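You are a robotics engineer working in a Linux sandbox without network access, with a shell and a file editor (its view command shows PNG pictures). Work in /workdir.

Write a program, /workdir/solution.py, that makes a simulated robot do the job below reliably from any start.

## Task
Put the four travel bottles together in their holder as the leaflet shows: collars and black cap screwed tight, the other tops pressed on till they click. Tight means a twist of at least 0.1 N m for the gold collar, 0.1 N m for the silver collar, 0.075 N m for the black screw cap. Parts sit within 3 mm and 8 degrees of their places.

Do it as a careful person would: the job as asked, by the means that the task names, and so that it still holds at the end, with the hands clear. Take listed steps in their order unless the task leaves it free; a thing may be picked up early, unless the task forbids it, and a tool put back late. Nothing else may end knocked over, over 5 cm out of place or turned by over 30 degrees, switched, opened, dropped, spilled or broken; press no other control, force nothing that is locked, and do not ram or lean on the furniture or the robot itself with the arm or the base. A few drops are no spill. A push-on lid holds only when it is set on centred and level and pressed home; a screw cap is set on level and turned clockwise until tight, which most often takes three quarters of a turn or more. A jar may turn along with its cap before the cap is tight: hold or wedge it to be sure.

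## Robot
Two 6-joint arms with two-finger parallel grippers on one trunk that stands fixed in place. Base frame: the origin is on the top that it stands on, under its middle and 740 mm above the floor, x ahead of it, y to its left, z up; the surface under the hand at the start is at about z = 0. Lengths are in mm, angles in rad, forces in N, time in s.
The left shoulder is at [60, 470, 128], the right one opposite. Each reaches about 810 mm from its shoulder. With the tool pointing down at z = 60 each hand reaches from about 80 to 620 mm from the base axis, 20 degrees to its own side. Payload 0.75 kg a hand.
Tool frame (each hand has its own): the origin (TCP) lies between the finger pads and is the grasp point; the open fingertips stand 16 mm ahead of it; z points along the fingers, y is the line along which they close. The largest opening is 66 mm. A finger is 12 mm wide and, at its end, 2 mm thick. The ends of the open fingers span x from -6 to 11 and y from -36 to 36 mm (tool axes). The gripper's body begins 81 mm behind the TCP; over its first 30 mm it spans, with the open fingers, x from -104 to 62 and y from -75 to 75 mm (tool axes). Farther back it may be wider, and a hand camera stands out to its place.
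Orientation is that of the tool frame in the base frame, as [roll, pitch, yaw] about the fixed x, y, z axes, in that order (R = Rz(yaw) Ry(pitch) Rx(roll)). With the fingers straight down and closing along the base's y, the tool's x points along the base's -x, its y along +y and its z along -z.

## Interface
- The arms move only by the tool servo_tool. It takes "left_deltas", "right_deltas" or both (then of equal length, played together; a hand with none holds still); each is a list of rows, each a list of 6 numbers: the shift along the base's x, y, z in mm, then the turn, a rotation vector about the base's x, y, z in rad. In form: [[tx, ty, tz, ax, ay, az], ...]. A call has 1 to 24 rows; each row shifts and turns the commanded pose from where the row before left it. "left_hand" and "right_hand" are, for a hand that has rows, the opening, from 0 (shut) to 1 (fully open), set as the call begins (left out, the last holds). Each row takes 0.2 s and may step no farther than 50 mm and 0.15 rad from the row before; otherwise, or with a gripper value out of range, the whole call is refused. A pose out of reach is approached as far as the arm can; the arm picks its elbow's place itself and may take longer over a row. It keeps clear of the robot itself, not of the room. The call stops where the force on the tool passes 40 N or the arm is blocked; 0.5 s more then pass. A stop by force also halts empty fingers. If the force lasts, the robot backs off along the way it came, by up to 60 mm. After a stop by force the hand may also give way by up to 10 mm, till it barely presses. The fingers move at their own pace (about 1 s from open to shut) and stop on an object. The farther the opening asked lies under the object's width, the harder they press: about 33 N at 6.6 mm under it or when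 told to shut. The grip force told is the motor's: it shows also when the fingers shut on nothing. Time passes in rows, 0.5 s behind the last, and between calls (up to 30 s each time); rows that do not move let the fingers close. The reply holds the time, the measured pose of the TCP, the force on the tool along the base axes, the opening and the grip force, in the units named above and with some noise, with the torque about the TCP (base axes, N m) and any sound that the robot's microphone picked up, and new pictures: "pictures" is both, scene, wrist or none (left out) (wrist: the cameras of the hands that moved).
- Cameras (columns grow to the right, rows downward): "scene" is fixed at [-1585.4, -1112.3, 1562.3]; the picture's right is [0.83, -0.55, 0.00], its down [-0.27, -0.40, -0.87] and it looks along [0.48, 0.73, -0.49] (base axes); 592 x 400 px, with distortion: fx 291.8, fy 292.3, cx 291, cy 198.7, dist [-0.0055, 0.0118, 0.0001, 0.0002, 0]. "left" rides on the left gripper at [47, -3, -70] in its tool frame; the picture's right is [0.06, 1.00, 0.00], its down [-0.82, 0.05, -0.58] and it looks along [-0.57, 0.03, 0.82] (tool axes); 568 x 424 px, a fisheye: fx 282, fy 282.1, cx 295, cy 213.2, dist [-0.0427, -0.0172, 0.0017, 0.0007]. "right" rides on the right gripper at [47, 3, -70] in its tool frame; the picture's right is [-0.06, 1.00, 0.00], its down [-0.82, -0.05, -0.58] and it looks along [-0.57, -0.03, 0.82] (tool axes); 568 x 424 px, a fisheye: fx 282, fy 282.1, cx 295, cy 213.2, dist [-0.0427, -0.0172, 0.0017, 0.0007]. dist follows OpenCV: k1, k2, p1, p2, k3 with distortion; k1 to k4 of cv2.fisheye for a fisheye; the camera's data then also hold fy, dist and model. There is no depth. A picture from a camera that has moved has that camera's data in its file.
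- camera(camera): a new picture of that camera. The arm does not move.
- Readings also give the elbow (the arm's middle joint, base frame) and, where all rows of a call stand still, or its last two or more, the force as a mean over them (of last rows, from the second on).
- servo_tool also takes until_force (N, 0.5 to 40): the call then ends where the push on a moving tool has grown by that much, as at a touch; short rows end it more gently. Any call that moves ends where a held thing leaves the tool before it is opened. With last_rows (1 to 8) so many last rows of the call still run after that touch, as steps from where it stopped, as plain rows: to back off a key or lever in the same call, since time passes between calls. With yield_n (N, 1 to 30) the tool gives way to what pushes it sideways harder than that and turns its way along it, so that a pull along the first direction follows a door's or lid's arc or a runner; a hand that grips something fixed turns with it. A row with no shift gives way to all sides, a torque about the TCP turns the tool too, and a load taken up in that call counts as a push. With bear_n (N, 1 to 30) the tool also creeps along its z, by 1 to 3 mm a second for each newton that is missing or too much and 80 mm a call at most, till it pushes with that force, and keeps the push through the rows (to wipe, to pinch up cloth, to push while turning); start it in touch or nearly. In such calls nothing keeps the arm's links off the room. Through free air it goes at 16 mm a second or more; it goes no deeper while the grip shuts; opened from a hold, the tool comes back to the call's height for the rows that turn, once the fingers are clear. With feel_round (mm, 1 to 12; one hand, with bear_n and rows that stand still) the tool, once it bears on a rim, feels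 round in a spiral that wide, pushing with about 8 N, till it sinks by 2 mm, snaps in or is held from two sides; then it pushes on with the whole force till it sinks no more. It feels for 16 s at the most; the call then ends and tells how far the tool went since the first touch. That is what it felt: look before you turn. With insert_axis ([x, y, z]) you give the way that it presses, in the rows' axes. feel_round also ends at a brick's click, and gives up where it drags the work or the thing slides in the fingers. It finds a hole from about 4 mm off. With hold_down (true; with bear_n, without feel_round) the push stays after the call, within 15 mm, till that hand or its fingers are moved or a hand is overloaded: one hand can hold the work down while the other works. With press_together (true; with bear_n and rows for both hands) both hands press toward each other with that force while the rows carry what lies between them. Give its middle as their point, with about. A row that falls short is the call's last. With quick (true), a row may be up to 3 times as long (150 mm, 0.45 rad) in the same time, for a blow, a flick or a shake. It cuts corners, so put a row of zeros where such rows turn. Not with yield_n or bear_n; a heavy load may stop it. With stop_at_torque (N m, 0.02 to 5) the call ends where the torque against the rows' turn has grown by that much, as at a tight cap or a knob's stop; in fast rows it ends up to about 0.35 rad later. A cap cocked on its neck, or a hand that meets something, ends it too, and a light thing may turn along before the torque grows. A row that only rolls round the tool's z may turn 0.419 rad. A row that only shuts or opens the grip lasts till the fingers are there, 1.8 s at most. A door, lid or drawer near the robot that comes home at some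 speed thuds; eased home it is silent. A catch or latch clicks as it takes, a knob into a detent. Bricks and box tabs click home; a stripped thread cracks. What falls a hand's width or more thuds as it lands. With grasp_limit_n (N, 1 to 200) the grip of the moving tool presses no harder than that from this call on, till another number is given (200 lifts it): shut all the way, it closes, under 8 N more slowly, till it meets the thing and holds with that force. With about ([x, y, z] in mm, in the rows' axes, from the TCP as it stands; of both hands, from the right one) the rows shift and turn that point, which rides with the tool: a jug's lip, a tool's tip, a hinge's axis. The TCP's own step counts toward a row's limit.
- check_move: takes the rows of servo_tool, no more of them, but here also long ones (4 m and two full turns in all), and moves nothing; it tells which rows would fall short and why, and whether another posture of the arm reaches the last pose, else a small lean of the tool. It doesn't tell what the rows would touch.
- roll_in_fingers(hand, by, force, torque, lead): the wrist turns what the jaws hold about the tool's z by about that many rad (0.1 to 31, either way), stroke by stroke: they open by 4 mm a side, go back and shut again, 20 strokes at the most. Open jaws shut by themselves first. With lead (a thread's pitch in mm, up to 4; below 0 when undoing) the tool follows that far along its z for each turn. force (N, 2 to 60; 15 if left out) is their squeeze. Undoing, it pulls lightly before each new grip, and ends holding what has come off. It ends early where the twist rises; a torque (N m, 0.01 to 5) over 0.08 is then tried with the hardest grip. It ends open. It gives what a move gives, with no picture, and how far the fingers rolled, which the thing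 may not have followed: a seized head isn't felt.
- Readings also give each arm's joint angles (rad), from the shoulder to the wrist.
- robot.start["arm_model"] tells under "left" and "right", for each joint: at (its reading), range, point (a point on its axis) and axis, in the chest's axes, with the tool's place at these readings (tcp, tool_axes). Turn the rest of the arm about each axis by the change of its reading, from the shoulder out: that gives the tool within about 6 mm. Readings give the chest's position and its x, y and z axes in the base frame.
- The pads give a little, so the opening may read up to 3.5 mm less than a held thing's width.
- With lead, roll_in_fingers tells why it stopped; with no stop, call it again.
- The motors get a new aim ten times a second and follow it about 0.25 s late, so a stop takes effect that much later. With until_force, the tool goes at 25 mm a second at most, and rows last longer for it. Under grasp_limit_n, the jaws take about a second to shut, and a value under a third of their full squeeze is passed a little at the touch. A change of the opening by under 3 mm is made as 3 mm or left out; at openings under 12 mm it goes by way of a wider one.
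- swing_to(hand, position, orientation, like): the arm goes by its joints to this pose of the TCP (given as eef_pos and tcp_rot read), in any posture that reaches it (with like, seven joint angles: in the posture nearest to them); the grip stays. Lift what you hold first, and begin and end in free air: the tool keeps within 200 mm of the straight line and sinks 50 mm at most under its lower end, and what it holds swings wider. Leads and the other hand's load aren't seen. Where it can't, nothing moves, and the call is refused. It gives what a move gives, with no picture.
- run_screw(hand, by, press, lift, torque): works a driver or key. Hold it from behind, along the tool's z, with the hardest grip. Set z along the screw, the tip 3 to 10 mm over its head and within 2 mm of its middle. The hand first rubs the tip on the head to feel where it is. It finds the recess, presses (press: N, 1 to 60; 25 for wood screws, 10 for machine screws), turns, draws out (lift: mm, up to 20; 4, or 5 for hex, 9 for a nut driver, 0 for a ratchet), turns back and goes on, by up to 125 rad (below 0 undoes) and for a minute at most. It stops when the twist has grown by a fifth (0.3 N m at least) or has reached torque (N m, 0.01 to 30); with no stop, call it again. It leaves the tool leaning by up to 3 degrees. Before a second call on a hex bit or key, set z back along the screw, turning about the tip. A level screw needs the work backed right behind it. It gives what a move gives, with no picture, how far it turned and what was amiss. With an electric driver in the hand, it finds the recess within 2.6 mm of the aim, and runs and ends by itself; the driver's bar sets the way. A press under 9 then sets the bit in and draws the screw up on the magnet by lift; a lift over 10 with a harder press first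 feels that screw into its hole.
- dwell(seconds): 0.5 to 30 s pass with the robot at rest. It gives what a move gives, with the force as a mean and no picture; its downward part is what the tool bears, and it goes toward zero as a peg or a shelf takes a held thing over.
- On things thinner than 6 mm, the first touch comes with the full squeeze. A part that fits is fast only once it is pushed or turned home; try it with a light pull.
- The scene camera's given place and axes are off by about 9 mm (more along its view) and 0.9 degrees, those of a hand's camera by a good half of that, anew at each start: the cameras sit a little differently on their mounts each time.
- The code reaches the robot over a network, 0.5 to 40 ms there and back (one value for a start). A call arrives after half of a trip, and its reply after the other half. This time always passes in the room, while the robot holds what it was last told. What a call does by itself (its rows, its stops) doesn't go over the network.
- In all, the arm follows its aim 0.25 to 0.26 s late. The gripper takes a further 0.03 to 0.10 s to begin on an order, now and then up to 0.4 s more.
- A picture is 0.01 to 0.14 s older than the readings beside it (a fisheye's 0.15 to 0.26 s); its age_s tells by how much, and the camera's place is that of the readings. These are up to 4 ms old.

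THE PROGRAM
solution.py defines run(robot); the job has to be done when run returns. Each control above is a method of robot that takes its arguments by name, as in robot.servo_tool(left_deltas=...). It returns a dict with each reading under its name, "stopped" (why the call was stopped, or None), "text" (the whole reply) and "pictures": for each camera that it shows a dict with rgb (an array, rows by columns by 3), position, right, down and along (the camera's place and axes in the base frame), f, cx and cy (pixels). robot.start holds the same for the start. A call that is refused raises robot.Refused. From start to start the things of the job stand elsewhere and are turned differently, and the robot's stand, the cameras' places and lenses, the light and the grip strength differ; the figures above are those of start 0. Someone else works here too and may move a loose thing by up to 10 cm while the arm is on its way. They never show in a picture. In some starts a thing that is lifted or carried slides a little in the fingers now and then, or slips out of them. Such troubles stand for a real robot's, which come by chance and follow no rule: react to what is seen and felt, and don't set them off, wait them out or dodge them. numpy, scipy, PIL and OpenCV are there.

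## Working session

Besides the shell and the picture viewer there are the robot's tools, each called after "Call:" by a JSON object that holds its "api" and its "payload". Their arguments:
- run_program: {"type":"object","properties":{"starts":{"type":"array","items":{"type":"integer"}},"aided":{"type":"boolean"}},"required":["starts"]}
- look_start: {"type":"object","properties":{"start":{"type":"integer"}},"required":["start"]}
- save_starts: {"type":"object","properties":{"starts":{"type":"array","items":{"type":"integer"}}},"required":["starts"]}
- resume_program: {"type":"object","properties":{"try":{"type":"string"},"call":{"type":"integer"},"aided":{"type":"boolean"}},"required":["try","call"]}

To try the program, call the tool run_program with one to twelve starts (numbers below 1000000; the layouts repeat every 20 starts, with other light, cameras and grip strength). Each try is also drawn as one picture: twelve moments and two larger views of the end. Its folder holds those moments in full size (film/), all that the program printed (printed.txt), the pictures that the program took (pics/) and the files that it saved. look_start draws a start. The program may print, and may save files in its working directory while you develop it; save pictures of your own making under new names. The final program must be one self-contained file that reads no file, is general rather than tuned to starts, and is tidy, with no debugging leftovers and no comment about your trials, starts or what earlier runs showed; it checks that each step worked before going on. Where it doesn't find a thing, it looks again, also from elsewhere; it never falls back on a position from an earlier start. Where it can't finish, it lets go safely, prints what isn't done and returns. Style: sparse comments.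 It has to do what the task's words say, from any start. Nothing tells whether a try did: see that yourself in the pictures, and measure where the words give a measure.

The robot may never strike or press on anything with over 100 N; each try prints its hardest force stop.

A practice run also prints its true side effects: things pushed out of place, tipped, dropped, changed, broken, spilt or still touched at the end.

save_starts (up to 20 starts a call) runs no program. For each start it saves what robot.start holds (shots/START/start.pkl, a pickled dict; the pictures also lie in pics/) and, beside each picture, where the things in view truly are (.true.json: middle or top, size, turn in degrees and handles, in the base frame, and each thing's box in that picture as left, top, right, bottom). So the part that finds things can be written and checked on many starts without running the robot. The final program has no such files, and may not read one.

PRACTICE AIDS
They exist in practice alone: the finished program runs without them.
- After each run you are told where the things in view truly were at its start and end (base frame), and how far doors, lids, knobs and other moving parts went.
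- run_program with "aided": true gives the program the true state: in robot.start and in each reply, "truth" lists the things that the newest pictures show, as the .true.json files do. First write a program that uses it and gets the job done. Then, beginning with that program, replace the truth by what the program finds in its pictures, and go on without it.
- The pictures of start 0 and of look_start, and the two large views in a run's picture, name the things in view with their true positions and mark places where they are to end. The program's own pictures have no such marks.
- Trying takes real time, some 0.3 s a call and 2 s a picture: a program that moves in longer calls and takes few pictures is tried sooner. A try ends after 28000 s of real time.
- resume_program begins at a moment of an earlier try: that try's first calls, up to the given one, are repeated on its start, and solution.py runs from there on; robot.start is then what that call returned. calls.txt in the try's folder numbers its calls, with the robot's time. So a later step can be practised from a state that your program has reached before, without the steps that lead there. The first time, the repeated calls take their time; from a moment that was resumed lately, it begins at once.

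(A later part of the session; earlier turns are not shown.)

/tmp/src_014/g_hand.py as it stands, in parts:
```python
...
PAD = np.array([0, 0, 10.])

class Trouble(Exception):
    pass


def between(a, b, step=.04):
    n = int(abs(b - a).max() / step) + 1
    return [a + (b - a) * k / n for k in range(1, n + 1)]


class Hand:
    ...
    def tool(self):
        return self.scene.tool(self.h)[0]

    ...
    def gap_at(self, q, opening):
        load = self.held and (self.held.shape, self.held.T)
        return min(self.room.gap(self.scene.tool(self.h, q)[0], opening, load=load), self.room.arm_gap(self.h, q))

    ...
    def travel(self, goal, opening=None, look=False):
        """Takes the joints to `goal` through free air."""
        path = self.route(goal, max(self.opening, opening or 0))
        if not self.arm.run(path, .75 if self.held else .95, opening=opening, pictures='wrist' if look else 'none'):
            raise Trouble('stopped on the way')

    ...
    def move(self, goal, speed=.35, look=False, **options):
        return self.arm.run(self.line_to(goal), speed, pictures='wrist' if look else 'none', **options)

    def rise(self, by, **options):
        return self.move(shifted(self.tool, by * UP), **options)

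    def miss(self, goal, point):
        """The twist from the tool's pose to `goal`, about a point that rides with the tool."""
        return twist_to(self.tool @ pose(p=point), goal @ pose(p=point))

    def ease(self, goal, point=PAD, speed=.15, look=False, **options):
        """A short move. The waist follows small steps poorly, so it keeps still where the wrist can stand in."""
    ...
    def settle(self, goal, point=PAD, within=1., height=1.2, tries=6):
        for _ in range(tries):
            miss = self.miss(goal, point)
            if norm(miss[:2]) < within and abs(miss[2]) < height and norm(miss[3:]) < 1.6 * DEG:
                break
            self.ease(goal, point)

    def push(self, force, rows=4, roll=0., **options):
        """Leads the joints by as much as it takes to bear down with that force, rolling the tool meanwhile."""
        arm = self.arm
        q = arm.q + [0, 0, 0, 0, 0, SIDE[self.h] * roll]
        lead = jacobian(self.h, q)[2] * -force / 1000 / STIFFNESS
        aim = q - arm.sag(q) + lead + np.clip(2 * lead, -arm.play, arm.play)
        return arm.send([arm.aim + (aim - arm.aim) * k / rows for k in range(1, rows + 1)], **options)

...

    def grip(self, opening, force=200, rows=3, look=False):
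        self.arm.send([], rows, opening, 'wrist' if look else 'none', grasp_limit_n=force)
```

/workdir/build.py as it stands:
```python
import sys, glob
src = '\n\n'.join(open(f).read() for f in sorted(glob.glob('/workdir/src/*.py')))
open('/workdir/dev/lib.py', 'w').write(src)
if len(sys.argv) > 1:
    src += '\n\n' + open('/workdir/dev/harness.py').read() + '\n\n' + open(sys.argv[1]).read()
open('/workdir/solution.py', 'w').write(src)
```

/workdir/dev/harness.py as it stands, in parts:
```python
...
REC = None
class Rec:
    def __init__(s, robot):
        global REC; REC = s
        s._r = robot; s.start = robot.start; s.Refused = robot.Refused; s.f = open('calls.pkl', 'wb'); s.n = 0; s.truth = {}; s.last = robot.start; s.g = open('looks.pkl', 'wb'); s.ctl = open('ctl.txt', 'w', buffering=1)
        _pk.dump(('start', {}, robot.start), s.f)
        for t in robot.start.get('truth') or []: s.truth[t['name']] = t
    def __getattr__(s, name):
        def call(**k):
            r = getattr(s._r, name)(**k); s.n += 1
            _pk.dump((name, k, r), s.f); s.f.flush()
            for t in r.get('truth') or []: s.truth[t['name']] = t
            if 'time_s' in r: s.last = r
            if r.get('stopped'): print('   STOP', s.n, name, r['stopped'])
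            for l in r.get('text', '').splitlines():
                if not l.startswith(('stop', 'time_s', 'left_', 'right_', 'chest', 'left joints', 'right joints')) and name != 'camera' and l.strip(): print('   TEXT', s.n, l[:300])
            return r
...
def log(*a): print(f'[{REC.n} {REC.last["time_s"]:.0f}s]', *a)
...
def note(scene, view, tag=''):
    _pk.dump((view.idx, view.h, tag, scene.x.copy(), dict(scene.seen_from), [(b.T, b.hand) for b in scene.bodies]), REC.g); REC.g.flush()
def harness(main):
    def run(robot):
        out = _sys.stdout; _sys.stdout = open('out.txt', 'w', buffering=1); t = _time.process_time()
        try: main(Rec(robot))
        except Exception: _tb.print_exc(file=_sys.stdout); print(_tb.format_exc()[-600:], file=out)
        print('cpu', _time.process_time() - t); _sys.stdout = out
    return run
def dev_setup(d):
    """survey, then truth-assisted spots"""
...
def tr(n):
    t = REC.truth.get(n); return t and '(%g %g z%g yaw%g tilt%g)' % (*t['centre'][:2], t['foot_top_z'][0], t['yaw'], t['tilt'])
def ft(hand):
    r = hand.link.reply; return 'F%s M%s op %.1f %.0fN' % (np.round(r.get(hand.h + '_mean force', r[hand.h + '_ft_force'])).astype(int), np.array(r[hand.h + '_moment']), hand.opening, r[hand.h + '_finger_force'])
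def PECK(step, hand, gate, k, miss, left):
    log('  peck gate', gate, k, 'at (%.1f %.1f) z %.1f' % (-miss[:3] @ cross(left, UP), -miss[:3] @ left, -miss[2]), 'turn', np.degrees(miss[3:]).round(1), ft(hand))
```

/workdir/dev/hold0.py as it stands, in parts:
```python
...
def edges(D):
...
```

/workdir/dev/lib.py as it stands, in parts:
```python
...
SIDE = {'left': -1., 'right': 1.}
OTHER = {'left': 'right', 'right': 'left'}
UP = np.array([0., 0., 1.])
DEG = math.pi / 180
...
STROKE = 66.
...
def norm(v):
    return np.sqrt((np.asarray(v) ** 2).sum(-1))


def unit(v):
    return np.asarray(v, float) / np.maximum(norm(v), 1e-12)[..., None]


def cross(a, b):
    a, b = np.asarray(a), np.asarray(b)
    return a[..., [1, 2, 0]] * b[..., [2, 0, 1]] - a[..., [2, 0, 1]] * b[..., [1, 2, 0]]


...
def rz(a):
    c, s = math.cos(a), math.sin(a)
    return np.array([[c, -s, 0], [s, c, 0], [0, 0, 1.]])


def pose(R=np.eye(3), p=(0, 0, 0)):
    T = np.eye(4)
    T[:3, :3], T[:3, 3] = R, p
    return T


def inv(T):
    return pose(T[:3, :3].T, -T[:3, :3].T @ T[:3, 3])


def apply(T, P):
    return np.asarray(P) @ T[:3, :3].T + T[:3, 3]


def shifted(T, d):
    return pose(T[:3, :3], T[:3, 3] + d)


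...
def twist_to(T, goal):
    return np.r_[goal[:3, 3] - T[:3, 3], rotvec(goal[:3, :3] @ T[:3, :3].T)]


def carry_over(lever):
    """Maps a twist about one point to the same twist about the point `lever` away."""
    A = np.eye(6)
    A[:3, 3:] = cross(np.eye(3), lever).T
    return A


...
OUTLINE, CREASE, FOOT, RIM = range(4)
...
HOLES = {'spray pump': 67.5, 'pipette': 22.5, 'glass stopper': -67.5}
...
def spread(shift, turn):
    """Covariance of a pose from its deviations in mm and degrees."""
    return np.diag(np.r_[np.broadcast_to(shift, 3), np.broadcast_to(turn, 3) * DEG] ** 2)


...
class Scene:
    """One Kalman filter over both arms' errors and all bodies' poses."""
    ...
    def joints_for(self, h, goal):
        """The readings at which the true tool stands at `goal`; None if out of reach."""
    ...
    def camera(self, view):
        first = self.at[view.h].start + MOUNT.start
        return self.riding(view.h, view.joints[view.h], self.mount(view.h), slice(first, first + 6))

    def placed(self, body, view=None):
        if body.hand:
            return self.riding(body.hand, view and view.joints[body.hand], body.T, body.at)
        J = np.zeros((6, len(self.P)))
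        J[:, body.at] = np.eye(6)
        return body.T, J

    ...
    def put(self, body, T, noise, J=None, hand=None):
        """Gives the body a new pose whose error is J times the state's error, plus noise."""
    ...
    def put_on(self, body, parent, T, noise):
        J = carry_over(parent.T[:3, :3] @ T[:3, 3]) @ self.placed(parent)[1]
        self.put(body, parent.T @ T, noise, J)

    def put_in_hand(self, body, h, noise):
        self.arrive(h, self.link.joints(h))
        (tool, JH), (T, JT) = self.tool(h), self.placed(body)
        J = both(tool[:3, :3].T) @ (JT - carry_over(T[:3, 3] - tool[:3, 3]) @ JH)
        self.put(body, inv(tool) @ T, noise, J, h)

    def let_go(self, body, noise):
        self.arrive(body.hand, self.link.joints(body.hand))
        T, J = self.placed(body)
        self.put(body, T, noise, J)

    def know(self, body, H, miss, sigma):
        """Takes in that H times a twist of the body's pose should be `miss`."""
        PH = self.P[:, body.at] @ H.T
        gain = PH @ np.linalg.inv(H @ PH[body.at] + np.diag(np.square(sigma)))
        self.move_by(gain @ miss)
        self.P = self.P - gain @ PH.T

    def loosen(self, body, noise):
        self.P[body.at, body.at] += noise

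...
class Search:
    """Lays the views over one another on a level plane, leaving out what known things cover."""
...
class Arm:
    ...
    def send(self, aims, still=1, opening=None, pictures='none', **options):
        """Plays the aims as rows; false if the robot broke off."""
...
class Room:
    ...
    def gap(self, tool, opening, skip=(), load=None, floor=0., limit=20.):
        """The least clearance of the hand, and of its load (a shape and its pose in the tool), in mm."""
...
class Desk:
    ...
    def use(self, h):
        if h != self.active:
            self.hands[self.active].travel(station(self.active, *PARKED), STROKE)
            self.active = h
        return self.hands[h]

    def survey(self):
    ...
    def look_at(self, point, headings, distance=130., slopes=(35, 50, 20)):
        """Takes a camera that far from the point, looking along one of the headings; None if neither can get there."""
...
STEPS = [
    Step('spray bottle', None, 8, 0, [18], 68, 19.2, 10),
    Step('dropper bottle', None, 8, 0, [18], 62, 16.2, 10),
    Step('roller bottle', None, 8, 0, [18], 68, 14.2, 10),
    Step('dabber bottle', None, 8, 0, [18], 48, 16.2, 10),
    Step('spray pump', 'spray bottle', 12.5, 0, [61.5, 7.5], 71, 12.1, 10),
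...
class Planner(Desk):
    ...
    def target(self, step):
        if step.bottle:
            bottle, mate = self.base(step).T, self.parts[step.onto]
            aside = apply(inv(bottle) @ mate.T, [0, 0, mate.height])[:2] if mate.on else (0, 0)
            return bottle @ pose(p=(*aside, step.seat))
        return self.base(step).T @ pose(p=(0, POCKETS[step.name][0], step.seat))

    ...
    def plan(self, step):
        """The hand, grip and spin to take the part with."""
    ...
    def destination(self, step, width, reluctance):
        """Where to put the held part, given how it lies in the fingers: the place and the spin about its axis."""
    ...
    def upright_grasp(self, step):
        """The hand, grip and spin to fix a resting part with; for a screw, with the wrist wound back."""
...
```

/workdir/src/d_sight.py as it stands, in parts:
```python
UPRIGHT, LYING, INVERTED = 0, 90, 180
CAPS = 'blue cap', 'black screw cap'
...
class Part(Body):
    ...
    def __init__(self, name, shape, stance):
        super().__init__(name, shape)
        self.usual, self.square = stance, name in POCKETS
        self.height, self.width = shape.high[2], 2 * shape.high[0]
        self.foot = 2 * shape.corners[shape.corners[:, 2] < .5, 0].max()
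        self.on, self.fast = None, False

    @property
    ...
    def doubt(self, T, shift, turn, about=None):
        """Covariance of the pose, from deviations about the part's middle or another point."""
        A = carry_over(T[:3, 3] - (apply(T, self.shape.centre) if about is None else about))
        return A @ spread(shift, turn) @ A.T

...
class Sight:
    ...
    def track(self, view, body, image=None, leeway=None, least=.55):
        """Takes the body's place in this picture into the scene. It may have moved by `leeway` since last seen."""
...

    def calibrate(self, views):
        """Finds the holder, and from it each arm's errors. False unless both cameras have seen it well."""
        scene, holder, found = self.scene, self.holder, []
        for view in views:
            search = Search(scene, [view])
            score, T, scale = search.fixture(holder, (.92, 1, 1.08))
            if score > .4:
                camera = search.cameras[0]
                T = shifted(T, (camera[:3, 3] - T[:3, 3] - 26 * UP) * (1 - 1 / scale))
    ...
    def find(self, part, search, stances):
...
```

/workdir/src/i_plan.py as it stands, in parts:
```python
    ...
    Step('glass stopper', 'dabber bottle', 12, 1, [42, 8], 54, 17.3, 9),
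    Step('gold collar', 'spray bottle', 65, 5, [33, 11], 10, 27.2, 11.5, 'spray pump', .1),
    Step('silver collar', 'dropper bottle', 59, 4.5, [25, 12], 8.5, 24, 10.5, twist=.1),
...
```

```bash
cd /workdir && cat > src/j_handle.py <<'E'
# ---------------------------------------------------------------- handling one part

PECKS = (0, 0), (0, 0), (1, 0), (-1, 0), (0, 1), (0, -1), (2, 0), (-2, 0), (0, 2), (0, -2), (3, 0), (-3, 0)


class Handler(Planner):
    grip = None

    def leeway(self, part):
        """How far the part may have moved unnoticed."""
        if part.hand:
            return part.doubt(part.T, (2, .3, 2), (.7, 6, 3 * part.square), PAD)
        if part.on:
            return part.doubt(part.T, (1, 1, .1), (.2, .2, 2)) if part.square else part.doubt(part.T, (1, 1, 2), (1, 1, 0))
        return part.doubt(part.T, (2, 2, .2), (0, 0, 5 * (part.square or part.stance == LYING)))

    def observe(self, view, *focus):
        """Updates the scene from the view; tells which of the parts in focus were seen."""
        sight, image, eye = self.sight, view.image(), self.scene.camera(view)[0][:3, 3]
        if view.openings[view.h] > STROKE - .5:
            sight.track(view, self.scene.jaws[view.h], image)
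        for body in (sight.holder, sight.rack):
            if norm(body.T[:3, 3] - eye) < 330:
                sight.track(view, body, image)
        return [any(sight.track(view, part, image, k * self.leeway(part), least).taken
                    for k, least in ((1, .5), (9, .6))) for part in focus]

    def stack(self, step):
        """The step's bottle and what is on it."""
        return [p for p in self.parts.values() if p.on and (step.bottle or step.name) in (p.name, p.on.name)]

    def jostled(self, step):
        """A touched bottle may have shifted in its pocket, with all that is on it."""
        stack, rows = self.stack(step), np.zeros((len(self.scene.P), 6))
        for part in stack:
            rows[part.at] = carry_over(part.T[:3, 3] - stack[0].T[:3, 3])
        self.scene.P += rows @ spread((.6, .6, 0), (0, 0, 1)) @ rows.T

    def hover(self, hand, tool, least, opening):
        """The lowest posture above the tool pose that has room all round."""
        found = None
        for z in range(int(least), int(least) + 100, 12):
            q = self.scene.joints_for(hand.h, shifted(tool, z * UP))
            found = found if q is None else q
            if q is None or hand.gap_at(q, opening) > 11:
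                break
        if found is None:
            raise Trouble('out of reach')
        return found

    def roomy(self, part, tool):
        """The widest handy opening that leaves the fingers room."""
        widths = [min(STROKE, self.grip.width + extra) for extra in (18, 14, 11, 8)]
        return next((w for w in widths if self.room.gap(tool, w, [part], floor=6) > 3), widths[-1])

    def check_hold(self, hand):
        if abs(hand.opening + 1 - self.grip.width) > 4:
            raise Trouble('not in the fingers')

    def take(self, step, h, grip, spin):
        part, hand, self.grip = self.parts[step.name], self.use(h), grip

        def goal(z=0.):
            return shifted(part.T @ pose(rz(spin)) @ inv(grip.T), z * UP)

        planned, opening = goal(), self.roomy(part, goal())
        hand.travel(self.hover(hand, planned, 30, opening), opening, look=True)
        for height in (part.height - grip.at + 9 if part.stance == UPRIGHT else part.width / 2 + 10, None):
            if not self.observe(hand.view(), *self.stack(step) if part.on is self.base(step) else (), part)[-1]:
                raise Lost(part)
            if norm(twist_to(planned, goal()) / [9, 9, 9, .25, .25, .25]) > 1:
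                raise Trouble('not as it was')
            if height:
                hand.move(goal(height), look=True)
        hand.ease(goal(), speed=.2)
        hand.settle(goal())
        hand.grip(0, 200 if part.on or not part.soft else 15, 6)
        if abs(hand.opening + 1 - grip.width) > 3:
            hand.grip(opening)
            hand.rise(40)
            raise Trouble('missed')
        self.scene.put_in_hand(part, h, 0.)
        self.scene.loosen(part, part.doubt(part.T, (.3, 1.5, .3), (2, 1, 1), PAD))
        heights = (grip.at,) if abs(grip.T[1, 2]) > .5 else (grip.at - 10, grip.at + 10)
        self.scene.know(part, np.array([carry_over(z * part.T[:3, 2])[1] for z in heights]),
                        -np.array([apply(part.T, [0, 0, z])[1] for z in heights]), [.3] * len(heights))
        part.on = None
        return hand

    def release(self, part, hand):
        hand.push(0, 1)
        hand.grip(self.roomy(part, hand.tool), rows=2)
        self.scene.let_go(part, 0.)

    def set_down(self, part, hand, T):
        def goal(z):
            return shifted(T @ inv(part.T), z * UP)

        hand.travel(self.hover(hand, goal(0), 20, hand.opening), look=True)
        self.check_hold(hand)
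        self.observe(hand.view(), part)
        hand.move(goal(4))
        hand.ease(goal(0), free=False)
        hand.push(4, 2)
        self.check_hold(hand)
        self.release(part, hand)
        self.scene.put(part, T, part.doubt(T, (3, 3, .2), (.2, .2, 4)))
        hand.rise(40, look=True)
        if not self.observe(hand.view(), part)[0]:
            raise Lost(part)

    def peck(self, step, hand, goal, gate, ahead, across):
        """Aims the held part a little aside and lowers it; false where it lands on the rim."""
        part, left = self.parts[step.name], unit(hand.tool[:3, 1] * [1, 1, 0])
        point, aside = apply(part.T, [0, 0, min(step.gates[0] - gate, self.grip.at)]), across * left + ahead * cross(left, UP)
        hand.ease(shifted(goal(gate + 4), aside), point, .2, look=True, free=False)
        self.check_hold(hand)
        self.observe(hand.view(), *self.stack(step), part)
        hand.settle(shifted(goal(gate + 4), aside), point, .9, 2)
        hand.ease(shifted(goal(max(gate - 6, step.rest - 2)), aside), point, .1, free=False)
        return -hand.miss(goal(0), point)[2] < gate - 3

    def insert(self, step, hand, spin):
        """Takes the held part down past each rim, to where it rests."""
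        part = self.parts[step.name]

        def goal(z):
            return shifted(self.target(step) @ pose(rz(spin)) @ inv(part.T), z * UP)

        hand.travel(self.hover(hand, goal(0), step.gates[0] + 18, hand.opening), look=True)
        self.check_hold(hand)
        self.observe(hand.view(), *self.stack(step), part)
        self.link.heard = ''
        for gate in step.gates:
            for ahead, across in PECKS:
                if self.peck(step, hand, goal, gate, ahead, across):
                    break
                self.jostled(step)
            else:
                hand.move(goal(step.gates[0] + 15), .2, free=False)
                raise Trouble('will not go in')
        hand.rise(hand.miss(goal(step.rest - 2), PAD)[2], speed=.12, free=False)
        self.jostled(step)

    def press(self, hand):
        """Bears down harder and harder till the part clicks."""
        for force in (10, 16, 22, 28, 33):
            if 'snap' not in self.link.heard and not hand.push(force, 3):
                break
        return 'snap' in self.link.heard

    def stroke(self, step, hand, twists):
        """Turns the gripped part by small steps as far as the wrist goes; true once the twist shows that it is tight."""
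        side, gripped = SIDE[hand.h], hand.opening
        while side * hand.arm.q[5] < 2.7 and hand.opening > gripped - 1.5:
            running = np.median(twists) if len(twists) > 3 else .15
            if not hand.push(4, 2, .06 if twists and twists[-1] > running + .06 else .2, still=0):
                break
            twists.append(self.link.reply[hand.h + '_moment'][2])
            if len(twists) > 1 and min(twists[-2:]) > running + step.twist + .02:
                hand.push(0, 1, -.04)
                return True
        return False

    def leave(self, step, hand):
        """Lets go of the part on its place, and looks how it sits."""
        part, base = self.parts[step.name], self.base(step)
        self.release(part, hand)
        turn = round(math.atan2(*(inv(base.T) @ part.T)[1::-1, 0]) / (math.pi / 2)) * math.pi / 2
        T = inv(base.T) @ self.target(step) @ pose(rz(turn), UP * step.rest * (not part.fast))
        self.scene.put_on(part, base, T, spread((.6, .6, .1), (.2, .2, 2)) if part.square else spread((.5, .5, 2), (1, 1, 0)))
        part.on = base
        self.jostled(step)
        hand.rise(35, look=True)
        if not self.observe(hand.view(), *self.stack(step), part)[-1]:
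            view = self.look_at(part.middle, np.arange(-90, 91, 30) * DEG)
            if not view or not self.observe(view, *self.stack(step), part)[-1]:
                raise Lost(part)
E
cat > src/k_job.py <<'E'
# ---------------------------------------------------------------- the job

class Job(Handler):
    def check_end(self, part):
        """A lying cap's two ends look alike from above: looks along it for the rim of its mouth."""
        heading = math.atan2(part.T[1, 2], part.T[0, 2])
        view = self.look_at(part.middle, heading + np.array([0, 180, 20, -20, 160, 200]) * DEG, 125, (50, 35))
        if view:
            if not self.observe(view, part)[0]:
                raise Lost(part)
            self.sight.tell_ends(view, part)
        part.sure = True

    def seek(self, part):
        """Looks round where the part last was, and then everywhere."""
        views, stances = [], [part.usual] + [s for s in (UPRIGHT, LYING, INVERTED) if s != part.usual]
        for headings in ((-15, 0, 15), (-70, -50, -30), (30, 50, 70), None):
            if headings is None:
                views += self.survey()
            elif part.last is not None:
                view = self.look_at(part.last * [1, 1, 0], np.array(headings) * DEG, 240, (20, 35))
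                if view:
                    self.observe(view)
                    views.append(view)
            if views and self.sight.find(part, Search(self.scene, views), stances):
                return
        raise Trouble('not found')

    def fetch(self, step):
        part = self.parts[step.name]
        if part.name in CAPS and part.stance == LYING and not part.sure:
            self.check_end(part)
        lift = self.lift(part)
        self.take(step, *self.plan(step)).rise(lift, free=False)

    def deliver(self, step):
        part = self.parts[step.name]
        hand = self.hands[part.hand]
        self.check_hold(hand)
        place, spin = self.destination(step, self.grip.width, 4 * part.tries)
        if place.onward:
            part.tries = 0
            return self.set_down(part, hand, place.T @ pose(rz(spin)))
        part.tries += 1
        self.insert(step, hand, spin)
        if step.rest and not step.twist:
            part.fast = self.press(hand) if hand.tool[2, 2] < -.98 else 'snap' in self.link.heard
        self.leave(step, hand)

    def fix(self, step):
        part, self.link.heard = self.parts[step.name], ''
        hand = self.take(step, *self.upright_grasp(step))
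        part.fast = self.stroke(step, hand, part.twists) if step.twist else self.press(hand)
        self.leave(step, hand)

    def recover(self, trouble):
        hand = self.hands[self.active]
        lost = trouble.part if isinstance(trouble, Lost) else None
        if hand.held and abs(hand.opening + 1 - self.grip.width) > 4:
            lost = hand.held
        if lost:
            lost.lose(self.scene.placed(lost)[0])
        if not hand.held:
            hand.grip(STROKE if hand.tool[2, 3] > 150 else hand.opening + 8)

    def carry_out(self, step):
        part, troubles = self.parts[step.name], 0
        for _ in range(24):
            try:
                if part.T is None:
                    self.seek(part)
                elif part.hand:
                    self.deliver(step)
                elif part.on is not self.base(step):
                    self.fetch(step)
                elif step.rest and not part.fast:
                    self.fix(step)
                else:
                    return True
            except Trouble as trouble:
                troubles += 1
                self.recover(trouble)
                if troubles > 6:
                    break
        return False
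E
python - <<'E'
s=open('/workdir/src/g_hand.py').read()
s=s.replace("""class Trouble(Exception):
    pass
""","""class Trouble(Exception):
    pass


class Lost(Trouble):
    def __init__(self, part):
        super().__init__('not where it was')
        self.part = part
""")
open('/workdir/src/g_hand.py','w').write(s)
s=open('/workdir/src/d_sight.py').read()
s=s.replace("""        self.on, self.fast = None, False
""","""        self.soft, self.twists = name == 'red bulb', []
        self.lose(None)

    def lose(self, T):
        self.last = None if T is None else apply(T, self.shape.centre)
        self.T, self.hand, self.on, self.fast, self.sure, self.tries = None, None, None, False, False, 0
""")
s=s.replace("""    def calibrate(self, views):""","""    def tell_ends(self, view, part):
        \"\"\"Turns the lying part end for end if the view says so.\"\"\"
        scene, image, scores = self.scene, view.image(), []
        poses = part.T, pose(p=part.middle) @ pose(rz(math.pi)) @ pose(p=-part.middle) @ part.T
        for part.T in poses:
            fit = scene.fit(view, image, part, self.leeway_ends(part))
            rim = part.shape.edges[fit.rows, 13] == RIM if fit.count else np.zeros(0, bool)
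            scores.append(fit.quality if part.name not in CAPS else fit.found[rim].mean() if rim.sum() > 12 else .42)
        part.T = poses[0]
        if scores[1] > scores[0] + .1 * (part.name not in CAPS):
            scene.put(part, poses[1], self.leeway_ends(part))
            self.track(view, part, image)

    def leeway_ends(self, part):
        return part.doubt(part.T, (2, 2, .2), (0, 0, 3))

    def calibrate(self, views):""")
open('/workdir/src/d_sight.py','w').write(s)
E
cat > dev/m_job.py <<'E'
def wrap(cls, name, before=None, after=None):
    f = getattr(cls, name)
    def g(s, *a, **k):
        if before: before(s, *a)
        r = f(s, *a, **k)
        if after: after(s, r, *a)
        return r
    setattr(cls, name, g)
def key(step, g): return [k for k, v in step.grips.items() if v is g][0]
def est(d, p):
    T = d.scene.placed(p)[0]; return '[%.0f %.0f z%.0f tilt%.0f]' % (*apply(T, p.shape.centre)[:2], T[2, 3], np.degrees(np.arccos(np.clip(T[2, 2], -1, 1))))
def a_observe(d, r, view, *focus):
    note(d.scene, view, ','.join(p.name for p in focus))
    if focus and not all(r): log('    unseen', [p.name for p, k in zip(focus, r) if not k], [tr(p.name) for p, k in zip(focus, r) if not k])
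    for p in focus:
        if p.hand:
            w = p.T[:3, 3] + d.grip.at * p.T[:3, 2] - (d.grip.T[:3, 3] + d.grip.at * d.grip.T[:3, 2]); a = np.degrees(norm(cross(p.T[:3, 2], d.grip.T[:3, 2])))
            t = REC.truth.get(p.name); T = d.scene.placed(p)[0]; e = np.degrees(np.arccos(np.clip(T[2, 2], -1, 1)))
            if norm(w) > 2.5 or a > 4 or abs(e - t['tilt']) > 3.5: log('    in hand off', w.round(1), '%.0fdeg' % a, est(d, p), tr(p.name))
def a_peck(d, r, step, hand, goal, gate, ahead, across):
    m = hand.miss(goal(0), PAD)
    if not r: log('   peck', gate, (ahead, across), 'z %.1f' % -m[2], ft(hand), tr(step.name), tr(step.bottle))
def a_leave(d, r, step, hand):
    p = d.parts[step.name]; log('  left', 'FAST' if p.fast else '', apply(inv(d.target(step)), p.T[:3, 3]).round(1), tr(step.name), tr(step.bottle))
def a_stroke(d, r, step, hand, tw):
    log('  stroke', r, len(tw), 'med %.2f' % np.median(tw), 'max %.2f' % max(tw[:-2] or [0]), np.array(tw[-5:]), ft(hand))
wrap(Job, 'observe', after=a_observe); wrap(Job, 'peck', after=a_peck); wrap(Job, 'leave', after=a_leave); wrap(Job, 'stroke', after=a_stroke)
wrap(Job, 'take', before=lambda d, st, h, g, sp: log(st.name, 'take', h, key(st, g), est(d, d.parts[st.name]), tr(st.name)))
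wrap(Job, 'set_down', after=lambda d, r, p, hand, T: log('  set down', est(d, p), tr(p.name)))
wrap(Job, 'press', after=lambda d, r, hand: log('  press', r, ft(hand)))
wrap(Job, 'recover', before=lambda d, t: log('TROUBLE', repr(t), ft(d.hands[d.active])))
wrap(Job, 'seek', after=lambda d, r, p: log('  found', p.name, '%.2f' % p.score, est(d, p), tr(p.name)))
wrap(Job, 'check_end', before=lambda d, p: log('  end?', p.T[:2, 2]), after=lambda d, r, p: log('  end:', p.T[:2, 2]))
def main(robot):
    d = Job(robot); V = dev_setup(d)
    for n in HOLES: d.parts[n].on = d.sight.rack
    for step in STEPS:
        if not d.carry_out(step):
            log('FAILED', step.name); break
    else: log('ALL DONE')
    d.use(OTHER[d.active])
run = harness(main)
E
python - <<'E'
s=open('/workdir/dev/harness.py').read()
s=s[:s.index('def PECK')]
s=s.replace("""            for t in r.get('truth') or []: s.truth[t['name']] = t
            if 'time_s'""","""            for t in r.get('truth') or []:
                o = s.truth.get(t['name']); s.truth[t['name']] = t
                if o and t['name'] not in s.touched and norm(np.array(o['centre']) - t['centre']) > 4: print('   MOVED', s.n, t['name'], o['centre'], t['centre'], o['yaw'], t['yaw'], t['tilt'])
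            if 'time_s'""").replace("s._r = robot;","s._r = robot; s.touched = set();")
s+='''
_pih = Scene.put_in_hand
def _p(s, b, h, n): REC.touched.add(b.name); return _pih(s, b, h, n)
Scene.put_in_hand = _p
'''
open('/workdir/dev/harness.py','w').write(s)
E
python build.py dev/m_job.py && python -c "import solution"
```

```text
(no output)
```

```bash
cd /workdir && python - <<'E'
s=open('/workdir/src/j_handle.py').read()
s=s.replace("""    def jostled(self, step):""","""    def watch(self, step, view):
        \"\"\"Observes the step's part along with what it goes onto; true if the part was seen.\"\"\"
        part = self.parts[step.name]
        return self.observe(view, *[p for p in self.stack(step) if p is not part], part)[-1]

    def jostled(self, step):""")
s=s.replace("if not self.observe(hand.view(), *self.stack(step) if part.on is self.base(step) else (), part)[-1]:","if not self.watch(step, hand.view()):")
s=s.replace("self.observe(hand.view(), *self.stack(step), part)[-1]","self.watch(step, hand.view())").replace("self.observe(hand.view(), *self.stack(step), part)","self.watch(step, hand.view())").replace("self.observe(view, *self.stack(step), part)[-1]","self.watch(step, view)")
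s=s.replace("hand.grip(0, 200 if part.on or not part.soft else 15, 6)","hand.grip(0, 6)")
open('/workdir/src/j_handle.py','w').write(s)
s=open('/workdir/src/g_hand.py').read()
s=s.replace("""    def grip(self, opening, force=200, rows=3, look=False):
        self.arm.send([], rows, opening, 'wrist' if look else 'none', grasp_limit_n=force)""","""    def grip(self, opening, rows=3):
        self.arm.send([], rows, opening)""")
open('/workdir/src/g_hand.py','w').write(s)
s=open('/workdir/src/j_handle.py').read()
s=s.replace("hand.grip(self.roomy(part, hand.tool), rows=2)","hand.grip(self.roomy(part, hand.tool), 2)")
open('/workdir/src/j_handle.py','w').write(s)
s=open('/workdir/src/d_sight.py').read()
s=s.replace("self.soft, self.twists = name == 'red bulb', []","self.twists = []")
open('/workdir/src/d_sight.py','w').write(s)
s=open('/workdir/src/i_plan.py').read()
s=s.replace("10, 27.2, 11.5, 'spray pump', .1)","10, 27.2, 11.5, twist=.1)")
open('/workdir/src/i_plan.py','w').write(s)
E
python build.py dev/m_job.py && python -c "import solution"
```

```text
(no output)
```

Call:
{"api": "run_program", "payload": {"starts": [0,1,7,12,14,17], "aided": true}}

```text
start 0: the program ran to its end; ended at 1044 s after 708 calls; force stops 5, the hardest at 49 N; side effects: none; picture: runs/015_start0/film.png
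truly, at the start (base frame, mm): spray bottle middle [425.0, -16.0, 37.0], turned 166.0 degrees; dropper bottle middle [235.0, 13.0, 34.0], turned 124.0 degrees; roller bottle middle [357.0, -87.0, 37.0], turned -92.0 degrees; dabber bottle middle [369.0, 64.0, 27.0], turned -19.0 degrees; spray pump middle [350.0, -303.0, 51.0], turned -90.0 degrees; pipette middle [350.0, -348.0, 49.0], turned -90.0 degrees; gold collar middle [553.0, -352.0, 7.0], turned 139.0 degrees; spray head middle [127.0, -56.0, 7.0], turned -122.0 degrees; blue cap middle [403.0, -427.0, 17.0], turned 68.0 degrees; silver collar middle [383.0, 147.0, 7.0], turned -143.0 degrees; red bulb middle [427.0, -186.0, 9.0], turned -10.0 degrees; roller ball middle [455.0, -284.0, 7.0], turned -92.0 degrees; black screw cap middle [347.0, -191.0, 11.0], turned -135.0 degrees; glass stopper middle [350.0, -438.0, 64.0], turned -90.0 degrees; bottle leaflet middle [599.0, -80.0, 133.0], turned -90.0 degrees
truly, at the end (base frame, mm): spray bottle middle [166.0, 5.0, 37.0], turned 176.0 degrees; dropper bottle middle [290.0, -55.0, 42.0], turned 179.0 degrees; roller bottle middle [290.0, -113.0, 45.0], turned -91.0 degrees; dabber bottle middle [290.0, -170.0, 35.0], turned 1.0 degrees; spray pump middle [166.0, 5.0, 55.0], turned -88.0 degrees; pipette middle [290.0, -55.0, 55.0], turned -61.0 degrees; gold collar middle [166.0, 5.0, 72.0], turned 14.0 degrees; blue cap middle [403.0, -427.0, 17.0], turned 68.0 degrees; silver collar middle [290.0, -55.0, 74.0], turned 3.0 degrees; red bulb middle [427.0, -186.0, 9.0], turned -10.0 degrees; roller ball middle [290.0, -113.0, 86.0], turned -44.0 degrees; black screw cap middle [290.0, -113.0, 87.0], turned -175.0 degrees; glass stopper middle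 [290.0, -170.0, 56.0], turned -30.0 degrees

start 1: the program ran to its end; ended at 624 s after 362 calls; force stops 3, the hardest at 40 N; side effects: none; picture: runs/015_start1/film.png
truly, at the start (base frame, mm): spray bottle middle [237.0, 236.0, 37.0], turned 9.0 degrees; dropper bottle middle [324.0, 422.0, 34.0], turned 172.0 degrees; roller bottle middle [450.0, 288.0, 37.0], turned -4.0 degrees; dabber bottle middle [144.0, -2.0, 27.0], turned 150.0 degrees; spray pump middle [350.0, -153.0, 51.0], turned -90.0 degrees; pipette middle [350.0, -198.0, 49.0], turned -90.0 degrees; gold collar middle [129.0, 94.0, 7.0], turned -98.0 degrees; blue cap middle [359.0, 56.0, 17.0], turned -77.0 degrees; silver collar middle [436.0, -53.0, 7.0], turned -11.0 degrees; red bulb middle [295.0, 356.0, 9.0], turned 115.0 degrees; roller ball middle [259.0, -166.0, 7.0], turned 84.0 degrees; black screw cap middle [125.0, -336.0, 11.0], turned -167.0 degrees; glass stopper middle [350.0, -288.0, 64.0], turned -90.0 degrees; bottle leaflet middle [603.0, -15.0, 133.0], turned -89.0 degrees; perfume box middle [670.0, -340.0, 63.0], turned -89.0 degrees
truly, at the end (base frame, mm): spray bottle middle [290.0, 160.0, 45.0], turned 0.0 degrees; dropper bottle middle [290.0, 95.0, 42.0], turned 89.0 degrees; roller bottle middle [290.0, 36.0, 45.0], turned 1.0 degrees; dabber bottle middle [289.0, -21.0, 35.0], turned -180.0 degrees; pipette middle [291.0, 96.0, 55.0], turned 28.0 degrees; gold collar middle [290.0, 160.0, 80.0], turned 107.0 degrees; spray head middle [65.0, -132.0, 7.0], turned -83.0 degrees; blue cap middle [359.0, 56.0, 17.0], turned -77.0 degrees; silver collar middle [290.0, 95.0, 76.0], turned 6.0 degrees; red bulb middle [295.0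, 356.0, 9.0], turned 115.0 degrees; roller ball middle [290.0, 36.0, 86.0], turned 121.0 degrees; black screw cap middle [125.0, -336.0, 11.0], turned -167.0 degrees; glass stopper middle [289.0, -21.0, 56.0], turned -61.0 degrees

start 7: the program ran to its end; ended at 216 s after 93 calls; force stops 0; side effects: none; picture: runs/015_start7/film.png
truly, at the start (base frame, mm): spray bottle middle [295.0, 356.0, 37.0], turned 131.0 degrees; dropper bottle middle [353.0, 4.0, 34.0], turned -24.0 degrees; roller bottle middle [179.0, 307.0, 37.0], turned -55.0 degrees; dabber bottle middle [239.0, -101.0, 27.0], turned 12.0 degrees; spray pump middle [350.0, -253.0, 51.0], turned -90.0 degrees; pipette middle [350.0, -298.0, 49.0], turned -90.0 degrees; gold collar middle [225.0, -354.0, 7.0], turned 102.0 degrees; spray head middle [392.0, -303.0, 7.0], turned -63.0 degrees; blue cap middle [387.0, -195.0, 17.0], turned 100.0 degrees; silver collar middle [178.0, -95.0, 7.0], turned 170.0 degrees; red bulb middle [239.0, 102.0, 9.0], turned 158.0 degrees; roller ball middle [406.0, -94.0, 7.0], turned -123.0 degrees; black screw cap middle [239.0, -43.0, 11.0], turned 84.0 degrees; glass stopper middle [350.0, -388.0, 64.0], turned -90.0 degrees; bottle leaflet middle [575.0, 5.0, 133.0], turned -83.0 degrees
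truly, at the end (base frame, mm): spray bottle middle [290.0, 60.0, 45.0], turned 90.0 degrees; dropper bottle middle [290.0, -6.0, 42.0], turned 0.0 degrees; roller bottle middle [268.0, -72.0, 45.0], turned -68.0 degrees; dabber bottle middle [239.0, -101.0, 27.0], turned 12.0 degrees; spray pump middle [350.0, -253.0, 51.0], turned -90.0 degrees; pipette middle [350.0, -298.0, 49.0], turned -90.0 degrees; gold collar middle [225.0, -354.0, 7.0], turned 102.0 degrees; blue cap middle [387.0, -195.0, 17.0], turned 100.0 degrees; silver collar middle [178.0, -95.0, 7.0], turned 170.0 degrees; red bulb middle [239.0, 102.0, 9.0], turned 158.0 degrees; roller ball middle [406.0, -94.0, 7.0], turned -123.0 degrees; black screw cap middle [239.0, -43.0, 11.0], turned 84.0 degrees; glass stopper middle [350.0, -388.0, 64.0], turned -90.0 degrees

start 12: the program ran to its end; ended at 184 s after 94 calls; force stops 0; side effects: none; picture: runs/015_start12/film.png
truly, at the start (base frame, mm): spray bottle middle [211.0, 337.0, 37.0], turned 132.0 degrees; dropper bottle middle [372.0, 242.0, 34.0], turned 95.0 degrees; roller bottle middle [324.0, 101.0, 37.0], turned -160.0 degrees; dabber bottle middle [342.0, -55.0, 27.0], turned 150.0 degrees; spray pump middle [300.0, -303.0, 51.0], turned -90.0 degrees; pipette middle [300.0, -348.0, 49.0], turned -90.0 degrees; gold collar middle [374.0, -253.0, 7.0], turned 103.0 degrees; spray head middle [389.0, -4.0, 7.0], turned 115.0 degrees; blue cap middle [226.0, -489.0, 17.0], turned -172.0 degrees; silver collar middle [337.0, 36.0, 7.0], turned 142.0 degrees; red bulb middle [156.0, -59.0, 9.0], turned 63.0 degrees; roller ball middle [287.0, -112.0, 7.0], turned 44.0 degrees; black screw cap middle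 [248.0, -270.0, 11.0], turned -142.0 degrees; glass stopper middle [300.0, -438.0, 64.0], turned -90.0 degrees; bottle leaflet middle [549.0, -80.0, 133.0], turned -90.0 degrees; perfume box middle [620.0, -490.0, 63.0], turned -89.0 degrees
truly, at the end (base frame, mm): spray bottle middle [240.0, 9.0, 45.0], turned 90.0 degrees; dropper bottle middle [240.0, -56.0, 42.0], turned 90.0 degrees; roller bottle middle [319.0, 97.0, 37.0], turned -131.0 degrees; dabber bottle middle [342.0, -55.0, 27.0], turned 150.0 degrees; spray pump middle [300.0, -303.0, 51.0], turned -90.0 degrees; pipette middle [300.0, -348.0, 49.0], turned -90.0 degrees; gold collar middle [374.0, -253.0, 7.0], turned 103.0 degrees; spray head middle [389.0, -4.0, 7.0], turned 115.0 degrees; blue cap middle [226.0, -489.0, 17.0], turned -172.0 degrees; silver collar middle [337.0, 36.0, 7.0], turned 142.0 degrees; red bulb middle [156.0, -59.0, 9.0], turned 63.0 degrees; roller ball middle [287.0, -112.0, 7.0], turned 44.0 degrees; black screw cap middle [248.0, -270.0, 11.0], turned -142.0 degrees; glass stopper middle [300.0, -438.0, 64.0], turned -90.0 degrees; perfume box middle [620.0, -490.0, 63.0], turned -89.0 degrees; perfume box middle [620.0, -568.0, 63.0], turned -92.0 degrees

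start 14: the program ran to its end; ended at 924 s after 608 calls; force stops 5, the hardest at 58 N; side effects: none; picture: runs/015_start14/film.png
truly, at the start (base frame, mm): spray bottle middle [267.0, 322.0, 37.0], turned -32.0 degrees; dropper bottle middle [208.0, 148.0, 34.0], turned 59.0 degrees; roller bottle middle [396.0, -71.0, 37.0], turned 175.0 degrees; dabber bottle middle [352.0, 63.0, 27.0], turned -130.0 degrees; spray pump middle [350.0, -253.0, 51.0], turned -90.0 degrees; pipette middle [350.0, -298.0, 49.0], turned -90.0 degrees; gold collar middle [255.0, -439.0, 7.0], turned 122.0 degrees; spray head middle [354.0, -69.0, 7.0], turned 146.0 degrees; blue cap middle [297.0, -291.0, 17.0], turned -118.0 degrees; silver collar middle [312.0, 201.0, 7.0], turned -179.0 degrees; red bulb middle [358.0, 305.0, 9.0], turned -157.0 degrees; roller ball middle [163.0, -169.0, 7.0], turned -148.0 degrees; black screw cap middle [201.0, -94.0, 11.0], turned 76.0 degrees; glass stopper middle [350.0, -388.0, 64.0], turned -90.0 degrees; bottle leaflet middle [599.0, -30.0, 133.0], turned -90.0 degrees; perfume box middle [670.0, -440.0, 63.0], turned -89.0 degrees
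truly, at the end (base frame, mm): spray bottle middle [164.0, -7.0, 37.0], turned -43.0 degrees; dropper bottle middle [290.0, -5.0, 42.0], turned 89.0 degrees; roller bottle middle [290.0, -63.0, 45.0], turned 179.0 degrees; dabber bottle middle [290.0, -120.0, 35.0], turned -90.0 degrees; spray head middle [164.0, -8.0, 98.0], turned -159.0 degrees; blue cap middle [297.0, -291.0, 17.0], turned -118.0 degrees; silver collar middle [290.0, -5.0, 74.0], turned -21.0 degrees; roller ball middle [290.0, -63.0, 86.0], turned 119.0 degrees; black screw cap middle [290.0, -63.0, 87.0], turned -18.0 degrees; glass stopper middle [290.0, -120.0, 56.0], turned -44.0 degrees

start 17: the program ran to its end; ended at 1101 s after 710 calls; force stops 0; side effects: none; picture: runs/015_start17/film.png
truly, at the start (base frame, mm): spray bottle middle [379.0, 246.0, 37.0], turned -92.0 degrees; dropper bottle middle [195.0, 217.0, 34.0], turned 75.0 degrees; roller bottle middle [326.0, 194.0, 37.0], turned -64.0 degrees; dabber bottle middle [218.0, 301.0, 27.0], turned -123.0 degrees; spray pump middle [300.0, -152.0, 51.0], turned -90.0 degrees; pipette middle [300.0, -197.0, 49.0], turned -90.0 degrees; gold collar middle [332.0, -67.0, 7.0], turned 40.0 degrees; spray head middle [425.0, -97.0, 7.0], turned 172.0 degrees; blue cap middle [83.0, -66.0, 17.0], turned -142.0 degrees; silver collar middle [157.0, 347.0, 7.0], turned -176.0 degrees; red bulb middle [352.0, 13.0, 9.0], turned -141.0 degrees; roller ball middle [205.0, -81.0, 7.0], turned -2.0 degrees; black screw cap middle [192.0, 18.0, 11.0], turned 92.0 degrees; glass stopper middle [300.0, -287.0, 64.0], turned -90.0 degrees; perfume box middle [620.0, -418.0, 63.0], turned -92.0 degrees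; perfume box middle [620.0, -496.0, 55.0], turned -88.0 degrees
truly, at the end (base frame, mm): spray bottle middle [240.0, 160.0, 45.0], turned -90.0 degrees; dropper bottle middle [239.0, 92.0, 44.0], turned 90.0 degrees; roller bottle middle [240.0, 37.0, 45.0], turned -90.0 degrees; dabber bottle middle [240.0, -20.0, 35.0], turned -180.0 degrees; spray pump middle [240.0, 160.0, 63.0], turned 138.0 degrees; blue cap middle [83.0, -66.0, 17.0], turned -142.0 degrees; red bulb middle [352.0, 13.0, 9.0], turned -141.0 degrees; roller ball middle [240.0, 37.0, 86.0], turned -53.0 degrees; black screw cap middle [418.0, 47.0, 11.0], turned 92.0 degrees; glass stopper middle [240.0, -20.0, 56.0], turned -60.0 degrees; perfume box middle [620.0, -496.0, 55.0], turned -88.0 degrees; perfume box middle [620.0, -418.0, 63.0], turned -92.0 degrees; perfume box middle [620.0, -340.0, 63.0], turned -89.0 degrees
```

```bash
cd /workdir && for s in 7 12; do echo "== $s"; grep -v "^   [a-z]" runs/015_start$s/out.txt | cut -c1-200 | tail -40; done
```

```text
== 7
   MOVED 6 perfume box [670.0, -440.0, 63.0] [670.0, -518.0, 63.0] -89.0 -92.0 0
   MOVED 7 perfume box [670.0, -518.0, 63.0] [670.0, -440.0, 63.0] -92.0 -89.0 0
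   MOVED 7 perfume box [670.0, -440.0, 63.0] [670.0, -518.0, 63.0] -89.0 -92.0 0
   MOVED 8 perfume box [670.0, -518.0, 63.0] [670.0, -440.0, 63.0] -92.0 -89.0 0
[18 49s] cal True True
[18 49s] spray bottle take left 0 [297 358 z-0 tilt0] (295 356 z0 yaw131 tilt0)
[30 76s]   left  [-0.2  0.1 -0. ] (290 60 z8 yaw90 tilt0) None
[30 76s] dropper bottle take left 0 [356 5 z-0 tilt0] (353 4 z0 yaw-24 tilt0)
[47 102s]   left  [-0.2 -0.6 -0. ] (290 -6 z8 yaw0 tilt0) None
[47 102s] roller bottle take left 15 [180 308 z-0 tilt0] (179 307 z0 yaw-55 tilt0)
   MOVED 52 roller bottle [179.0, 307.0, 37.0] [175.0, 308.0, 37.0] -55.0 -24.0 1
[54 118s]     in hand off [ 1.8 -1.1  4.1] 2deg [292 -64 z56 tilt1] (289 -61 z59 yaw-60 tilt2)
[55 120s]     in hand off [ 2.1 -1.2  3.8] 2deg [293 -62 z32 tilt0] (291 -60 z35 yaw-63 tilt2)
[61 128s]     unseen ['roller bottle'] ['(268 -72 z19 yaw-68 tilt66)']
[62 130s]     unseen ['roller bottle'] ['(268 -72 z19 yaw-68 tilt66)']
[62 130s] TROUBLE Lost('not where it was') F[-5 15 -1] M[-0.09  0.04 -0.11] op 65.7 0N
   MOVED 82 perfume box [670.0, -440.0, 63.0] [670.0, -518.0, 63.0] -89.0 -92.0 0
   MOVED 82 perfume box [670.0, -518.0, 63.0] [670.0, -596.0, 55.0] -92.0 -88.0 0
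   MOVED 83 perfume box [670.0, -596.0, 55.0] [670.0, -440.0, 63.0] -88.0 -89.0 0
   MOVED 83 perfume box [670.0, -440.0, 63.0] [670.0, -518.0, 63.0] -89.0 -92.0 0
   MOVED 83 perfume box [670.0, -518.0, 63.0] [670.0, -596.0, 55.0] -92.0 -88.0 0
   MOVED 84 perfume box [670.0, -596.0, 55.0] [670.0, -440.0, 63.0] -88.0 -89.0 0
[85 198s] TROUBLE Trouble('not found') F[ 0 -6 -3] M[-0.13 -0.06  0.12] op 66.0 0N
[87 205s]   found roller bottle 0.55 [264 -73 z12 tilt90] (268 -72 z19 yaw-68 tilt66)
[87 205s] TROUBLE Trouble('no way to grip it') F[-5 -9 -3] M[-0.11  0.11  0.12] op 66.0 0N
[88 207s] TROUBLE Trouble('no way to grip it') F[-5 -9 -2] M[-0.04  0.1   0.14] op 66.0 0N
[89 208s] TROUBLE Trouble('no way to grip it') F[-5 -9 -2] M[-0.04  0.12  0.11] op 66.0 0N
[90 210s] TROUBLE Trouble('no way to grip it') F[ -6 -10  -2] M[-0.06  0.12  0.12] op 66.0 0N
[91 211s] TROUBLE Trouble('no way to grip it') F[-6 -9 -2] M[-0.03  0.12  0.11] op 66.0 0N
[92 212s] FAILED roller bottle
cpu 17.531888345
== 12
[77 156s] roller bottle take left 15 [317 100 z-1 tilt0] (319 98 z0 yaw-130 tilt0)
   MOVED 78 perfume box [620.0, -568.0, 63.0] [620.0, -490.0, 63.0] -92.0 -89.0 0
   MOVED 78 perfume box [620.0, -490.0, 63.0] [620.0, -568.0, 63.0] -89.0 -92.0 0
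   MOVED 79 perfume box [620.0, -568.0, 63.0] [620.0, -490.0, 63.0] -92.0 -89.0 0
   MOVED 79 perfume box [620.0, -490.0, 63.0] [620.0, -568.0, 63.0] -89.0 -92.0 0
   MOVED 80 perfume box [620.0, -568.0, 63.0] [620.0, -490.0, 63.0] -92.0 -89.0 0
   MOVED 80 perfume box [620.0, -490.0, 63.0] [620.0, -568.0, 63.0] -89.0 -92.0 0
   MOVED 81 perfume box [620.0, -568.0, 63.0] [620.0, -490.0, 63.0] -92.0 -89.0 0
   MOVED 81 perfume box [620.0, -490.0, 63.0] [620.0, -568.0, 63.0] -89.0 -92.0 0
   MOVED 82 perfume box [620.0, -568.0, 63.0] [620.0, -490.0, 63.0] -92.0 -89.0 0
   MOVED 82 perfume box [620.0, -490.0, 63.0] [620.0, -568.0, 63.0] -89.0 -92.0 0
   MOVED 83 perfume box [620.0, -568.0, 63.0] [620.0, -490.0, 63.0] -92.0 -89.0 0
   MOVED 83 perfume box [620.0, -490.0, 63.0] [620.0, -568.0, 63.0] -89.0 -92.0 0
   MOVED 84 perfume box [620.0, -568.0, 63.0] [620.0, -490.0, 63.0] -92.0 -89.0 0
   MOVED 84 perfume box [620.0, -490.0, 63.0] [620.0, -568.0, 63.0] -89.0 -92.0 0
[84 167s] TROUBLE Trouble('missed') F[-1  0 -6] M[-0.12 -0.1   0.08] op 32.7 0N
   MOVED 85 perfume box [620.0, -568.0, 63.0] [620.0, -490.0, 63.0] -92.0 -89.0 0
   MOVED 85 perfume box [620.0, -490.0, 63.0] [620.0, -568.0, 63.0] -89.0 -92.0 0
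[85 168s] roller bottle take left 15 [317 100 z-1 tilt0] (319 98 z0 yaw-131 tilt0)
   MOVED 86 perfume box [620.0, -568.0, 63.0] [620.0, -490.0, 63.0] -92.0 -89.0 0
   MOVED 86 perfume box [620.0, -490.0, 63.0] [620.0, -568.0, 63.0] -89.0 -92.0 0
   MOVED 87 perfume box [620.0, -568.0, 63.0] [620.0, -490.0, 63.0] -92.0 -89.0 0
   MOVED 87 perfume box [620.0, -490.0, 63.0] [620.0, -568.0, 63.0] -89.0 -92.0 0
   MOVED 88 perfume box [620.0, -568.0, 63.0] [620.0, -490.0, 63.0] -92.0 -89.0 0
   MOVED 88 perfume box [620.0, -490.0, 63.0] [620.0, -568.0, 63.0] -89.0 -92.0 0
   MOVED 89 perfume box [620.0, -568.0, 63.0] [620.0, -490.0, 63.0] -92.0 -89.0 0
   MOVED 89 perfume box [620.0, -490.0, 63.0] [620.0, -568.0, 63.0] -89.0 -92.0 0
   MOVED 90 perfume box [620.0, -568.0, 63.0] [620.0, -490.0, 63.0] -92.0 -89.0 0
   MOVED 90 perfume box [620.0, -490.0, 63.0] [620.0, -568.0, 63.0] -89.0 -92.0 0
   MOVED 91 perfume box [620.0, -568.0, 63.0] [620.0, -490.0, 63.0] -92.0 -89.0 0
   MOVED 91 perfume box [620.0, -490.0, 63.0] [620.0, -568.0, 63.0] -89.0 -92.0 0
   MOVED 92 perfume box [620.0, -568.0, 63.0] [620.0, -490.0, 63.0] -92.0 -89.0 0
   MOVED 92 perfume box [620.0, -490.0, 63.0] [620.0, -568.0, 63.0] -89.0 -92.0 0
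[92 179s] TROUBLE Trouble('missed') F[ 0  0 -6] M[-0.08 -0.07  0.07] op 32.7 0N
   MOVED 93 perfume box [620.0, -568.0, 63.0] [620.0, -490.0, 63.0] -92.0 -89.0 0
   MOVED 93 perfume box [620.0, -490.0, 63.0] [620.0, -568.0, 63.0] -89.0 -92.0 0
[93 180s] FAILED roller bottle
   MOVED 94 perfume box [620.0, -568.0, 63.0] [620.0, -490.0, 63.0] -92.0 -89.0 0
   MOVED 94 perfume box [620.0, -490.0, 63.0] [620.0, -568.0, 63.0] -89.0 -92.0 0
cpu 13.394756303
```

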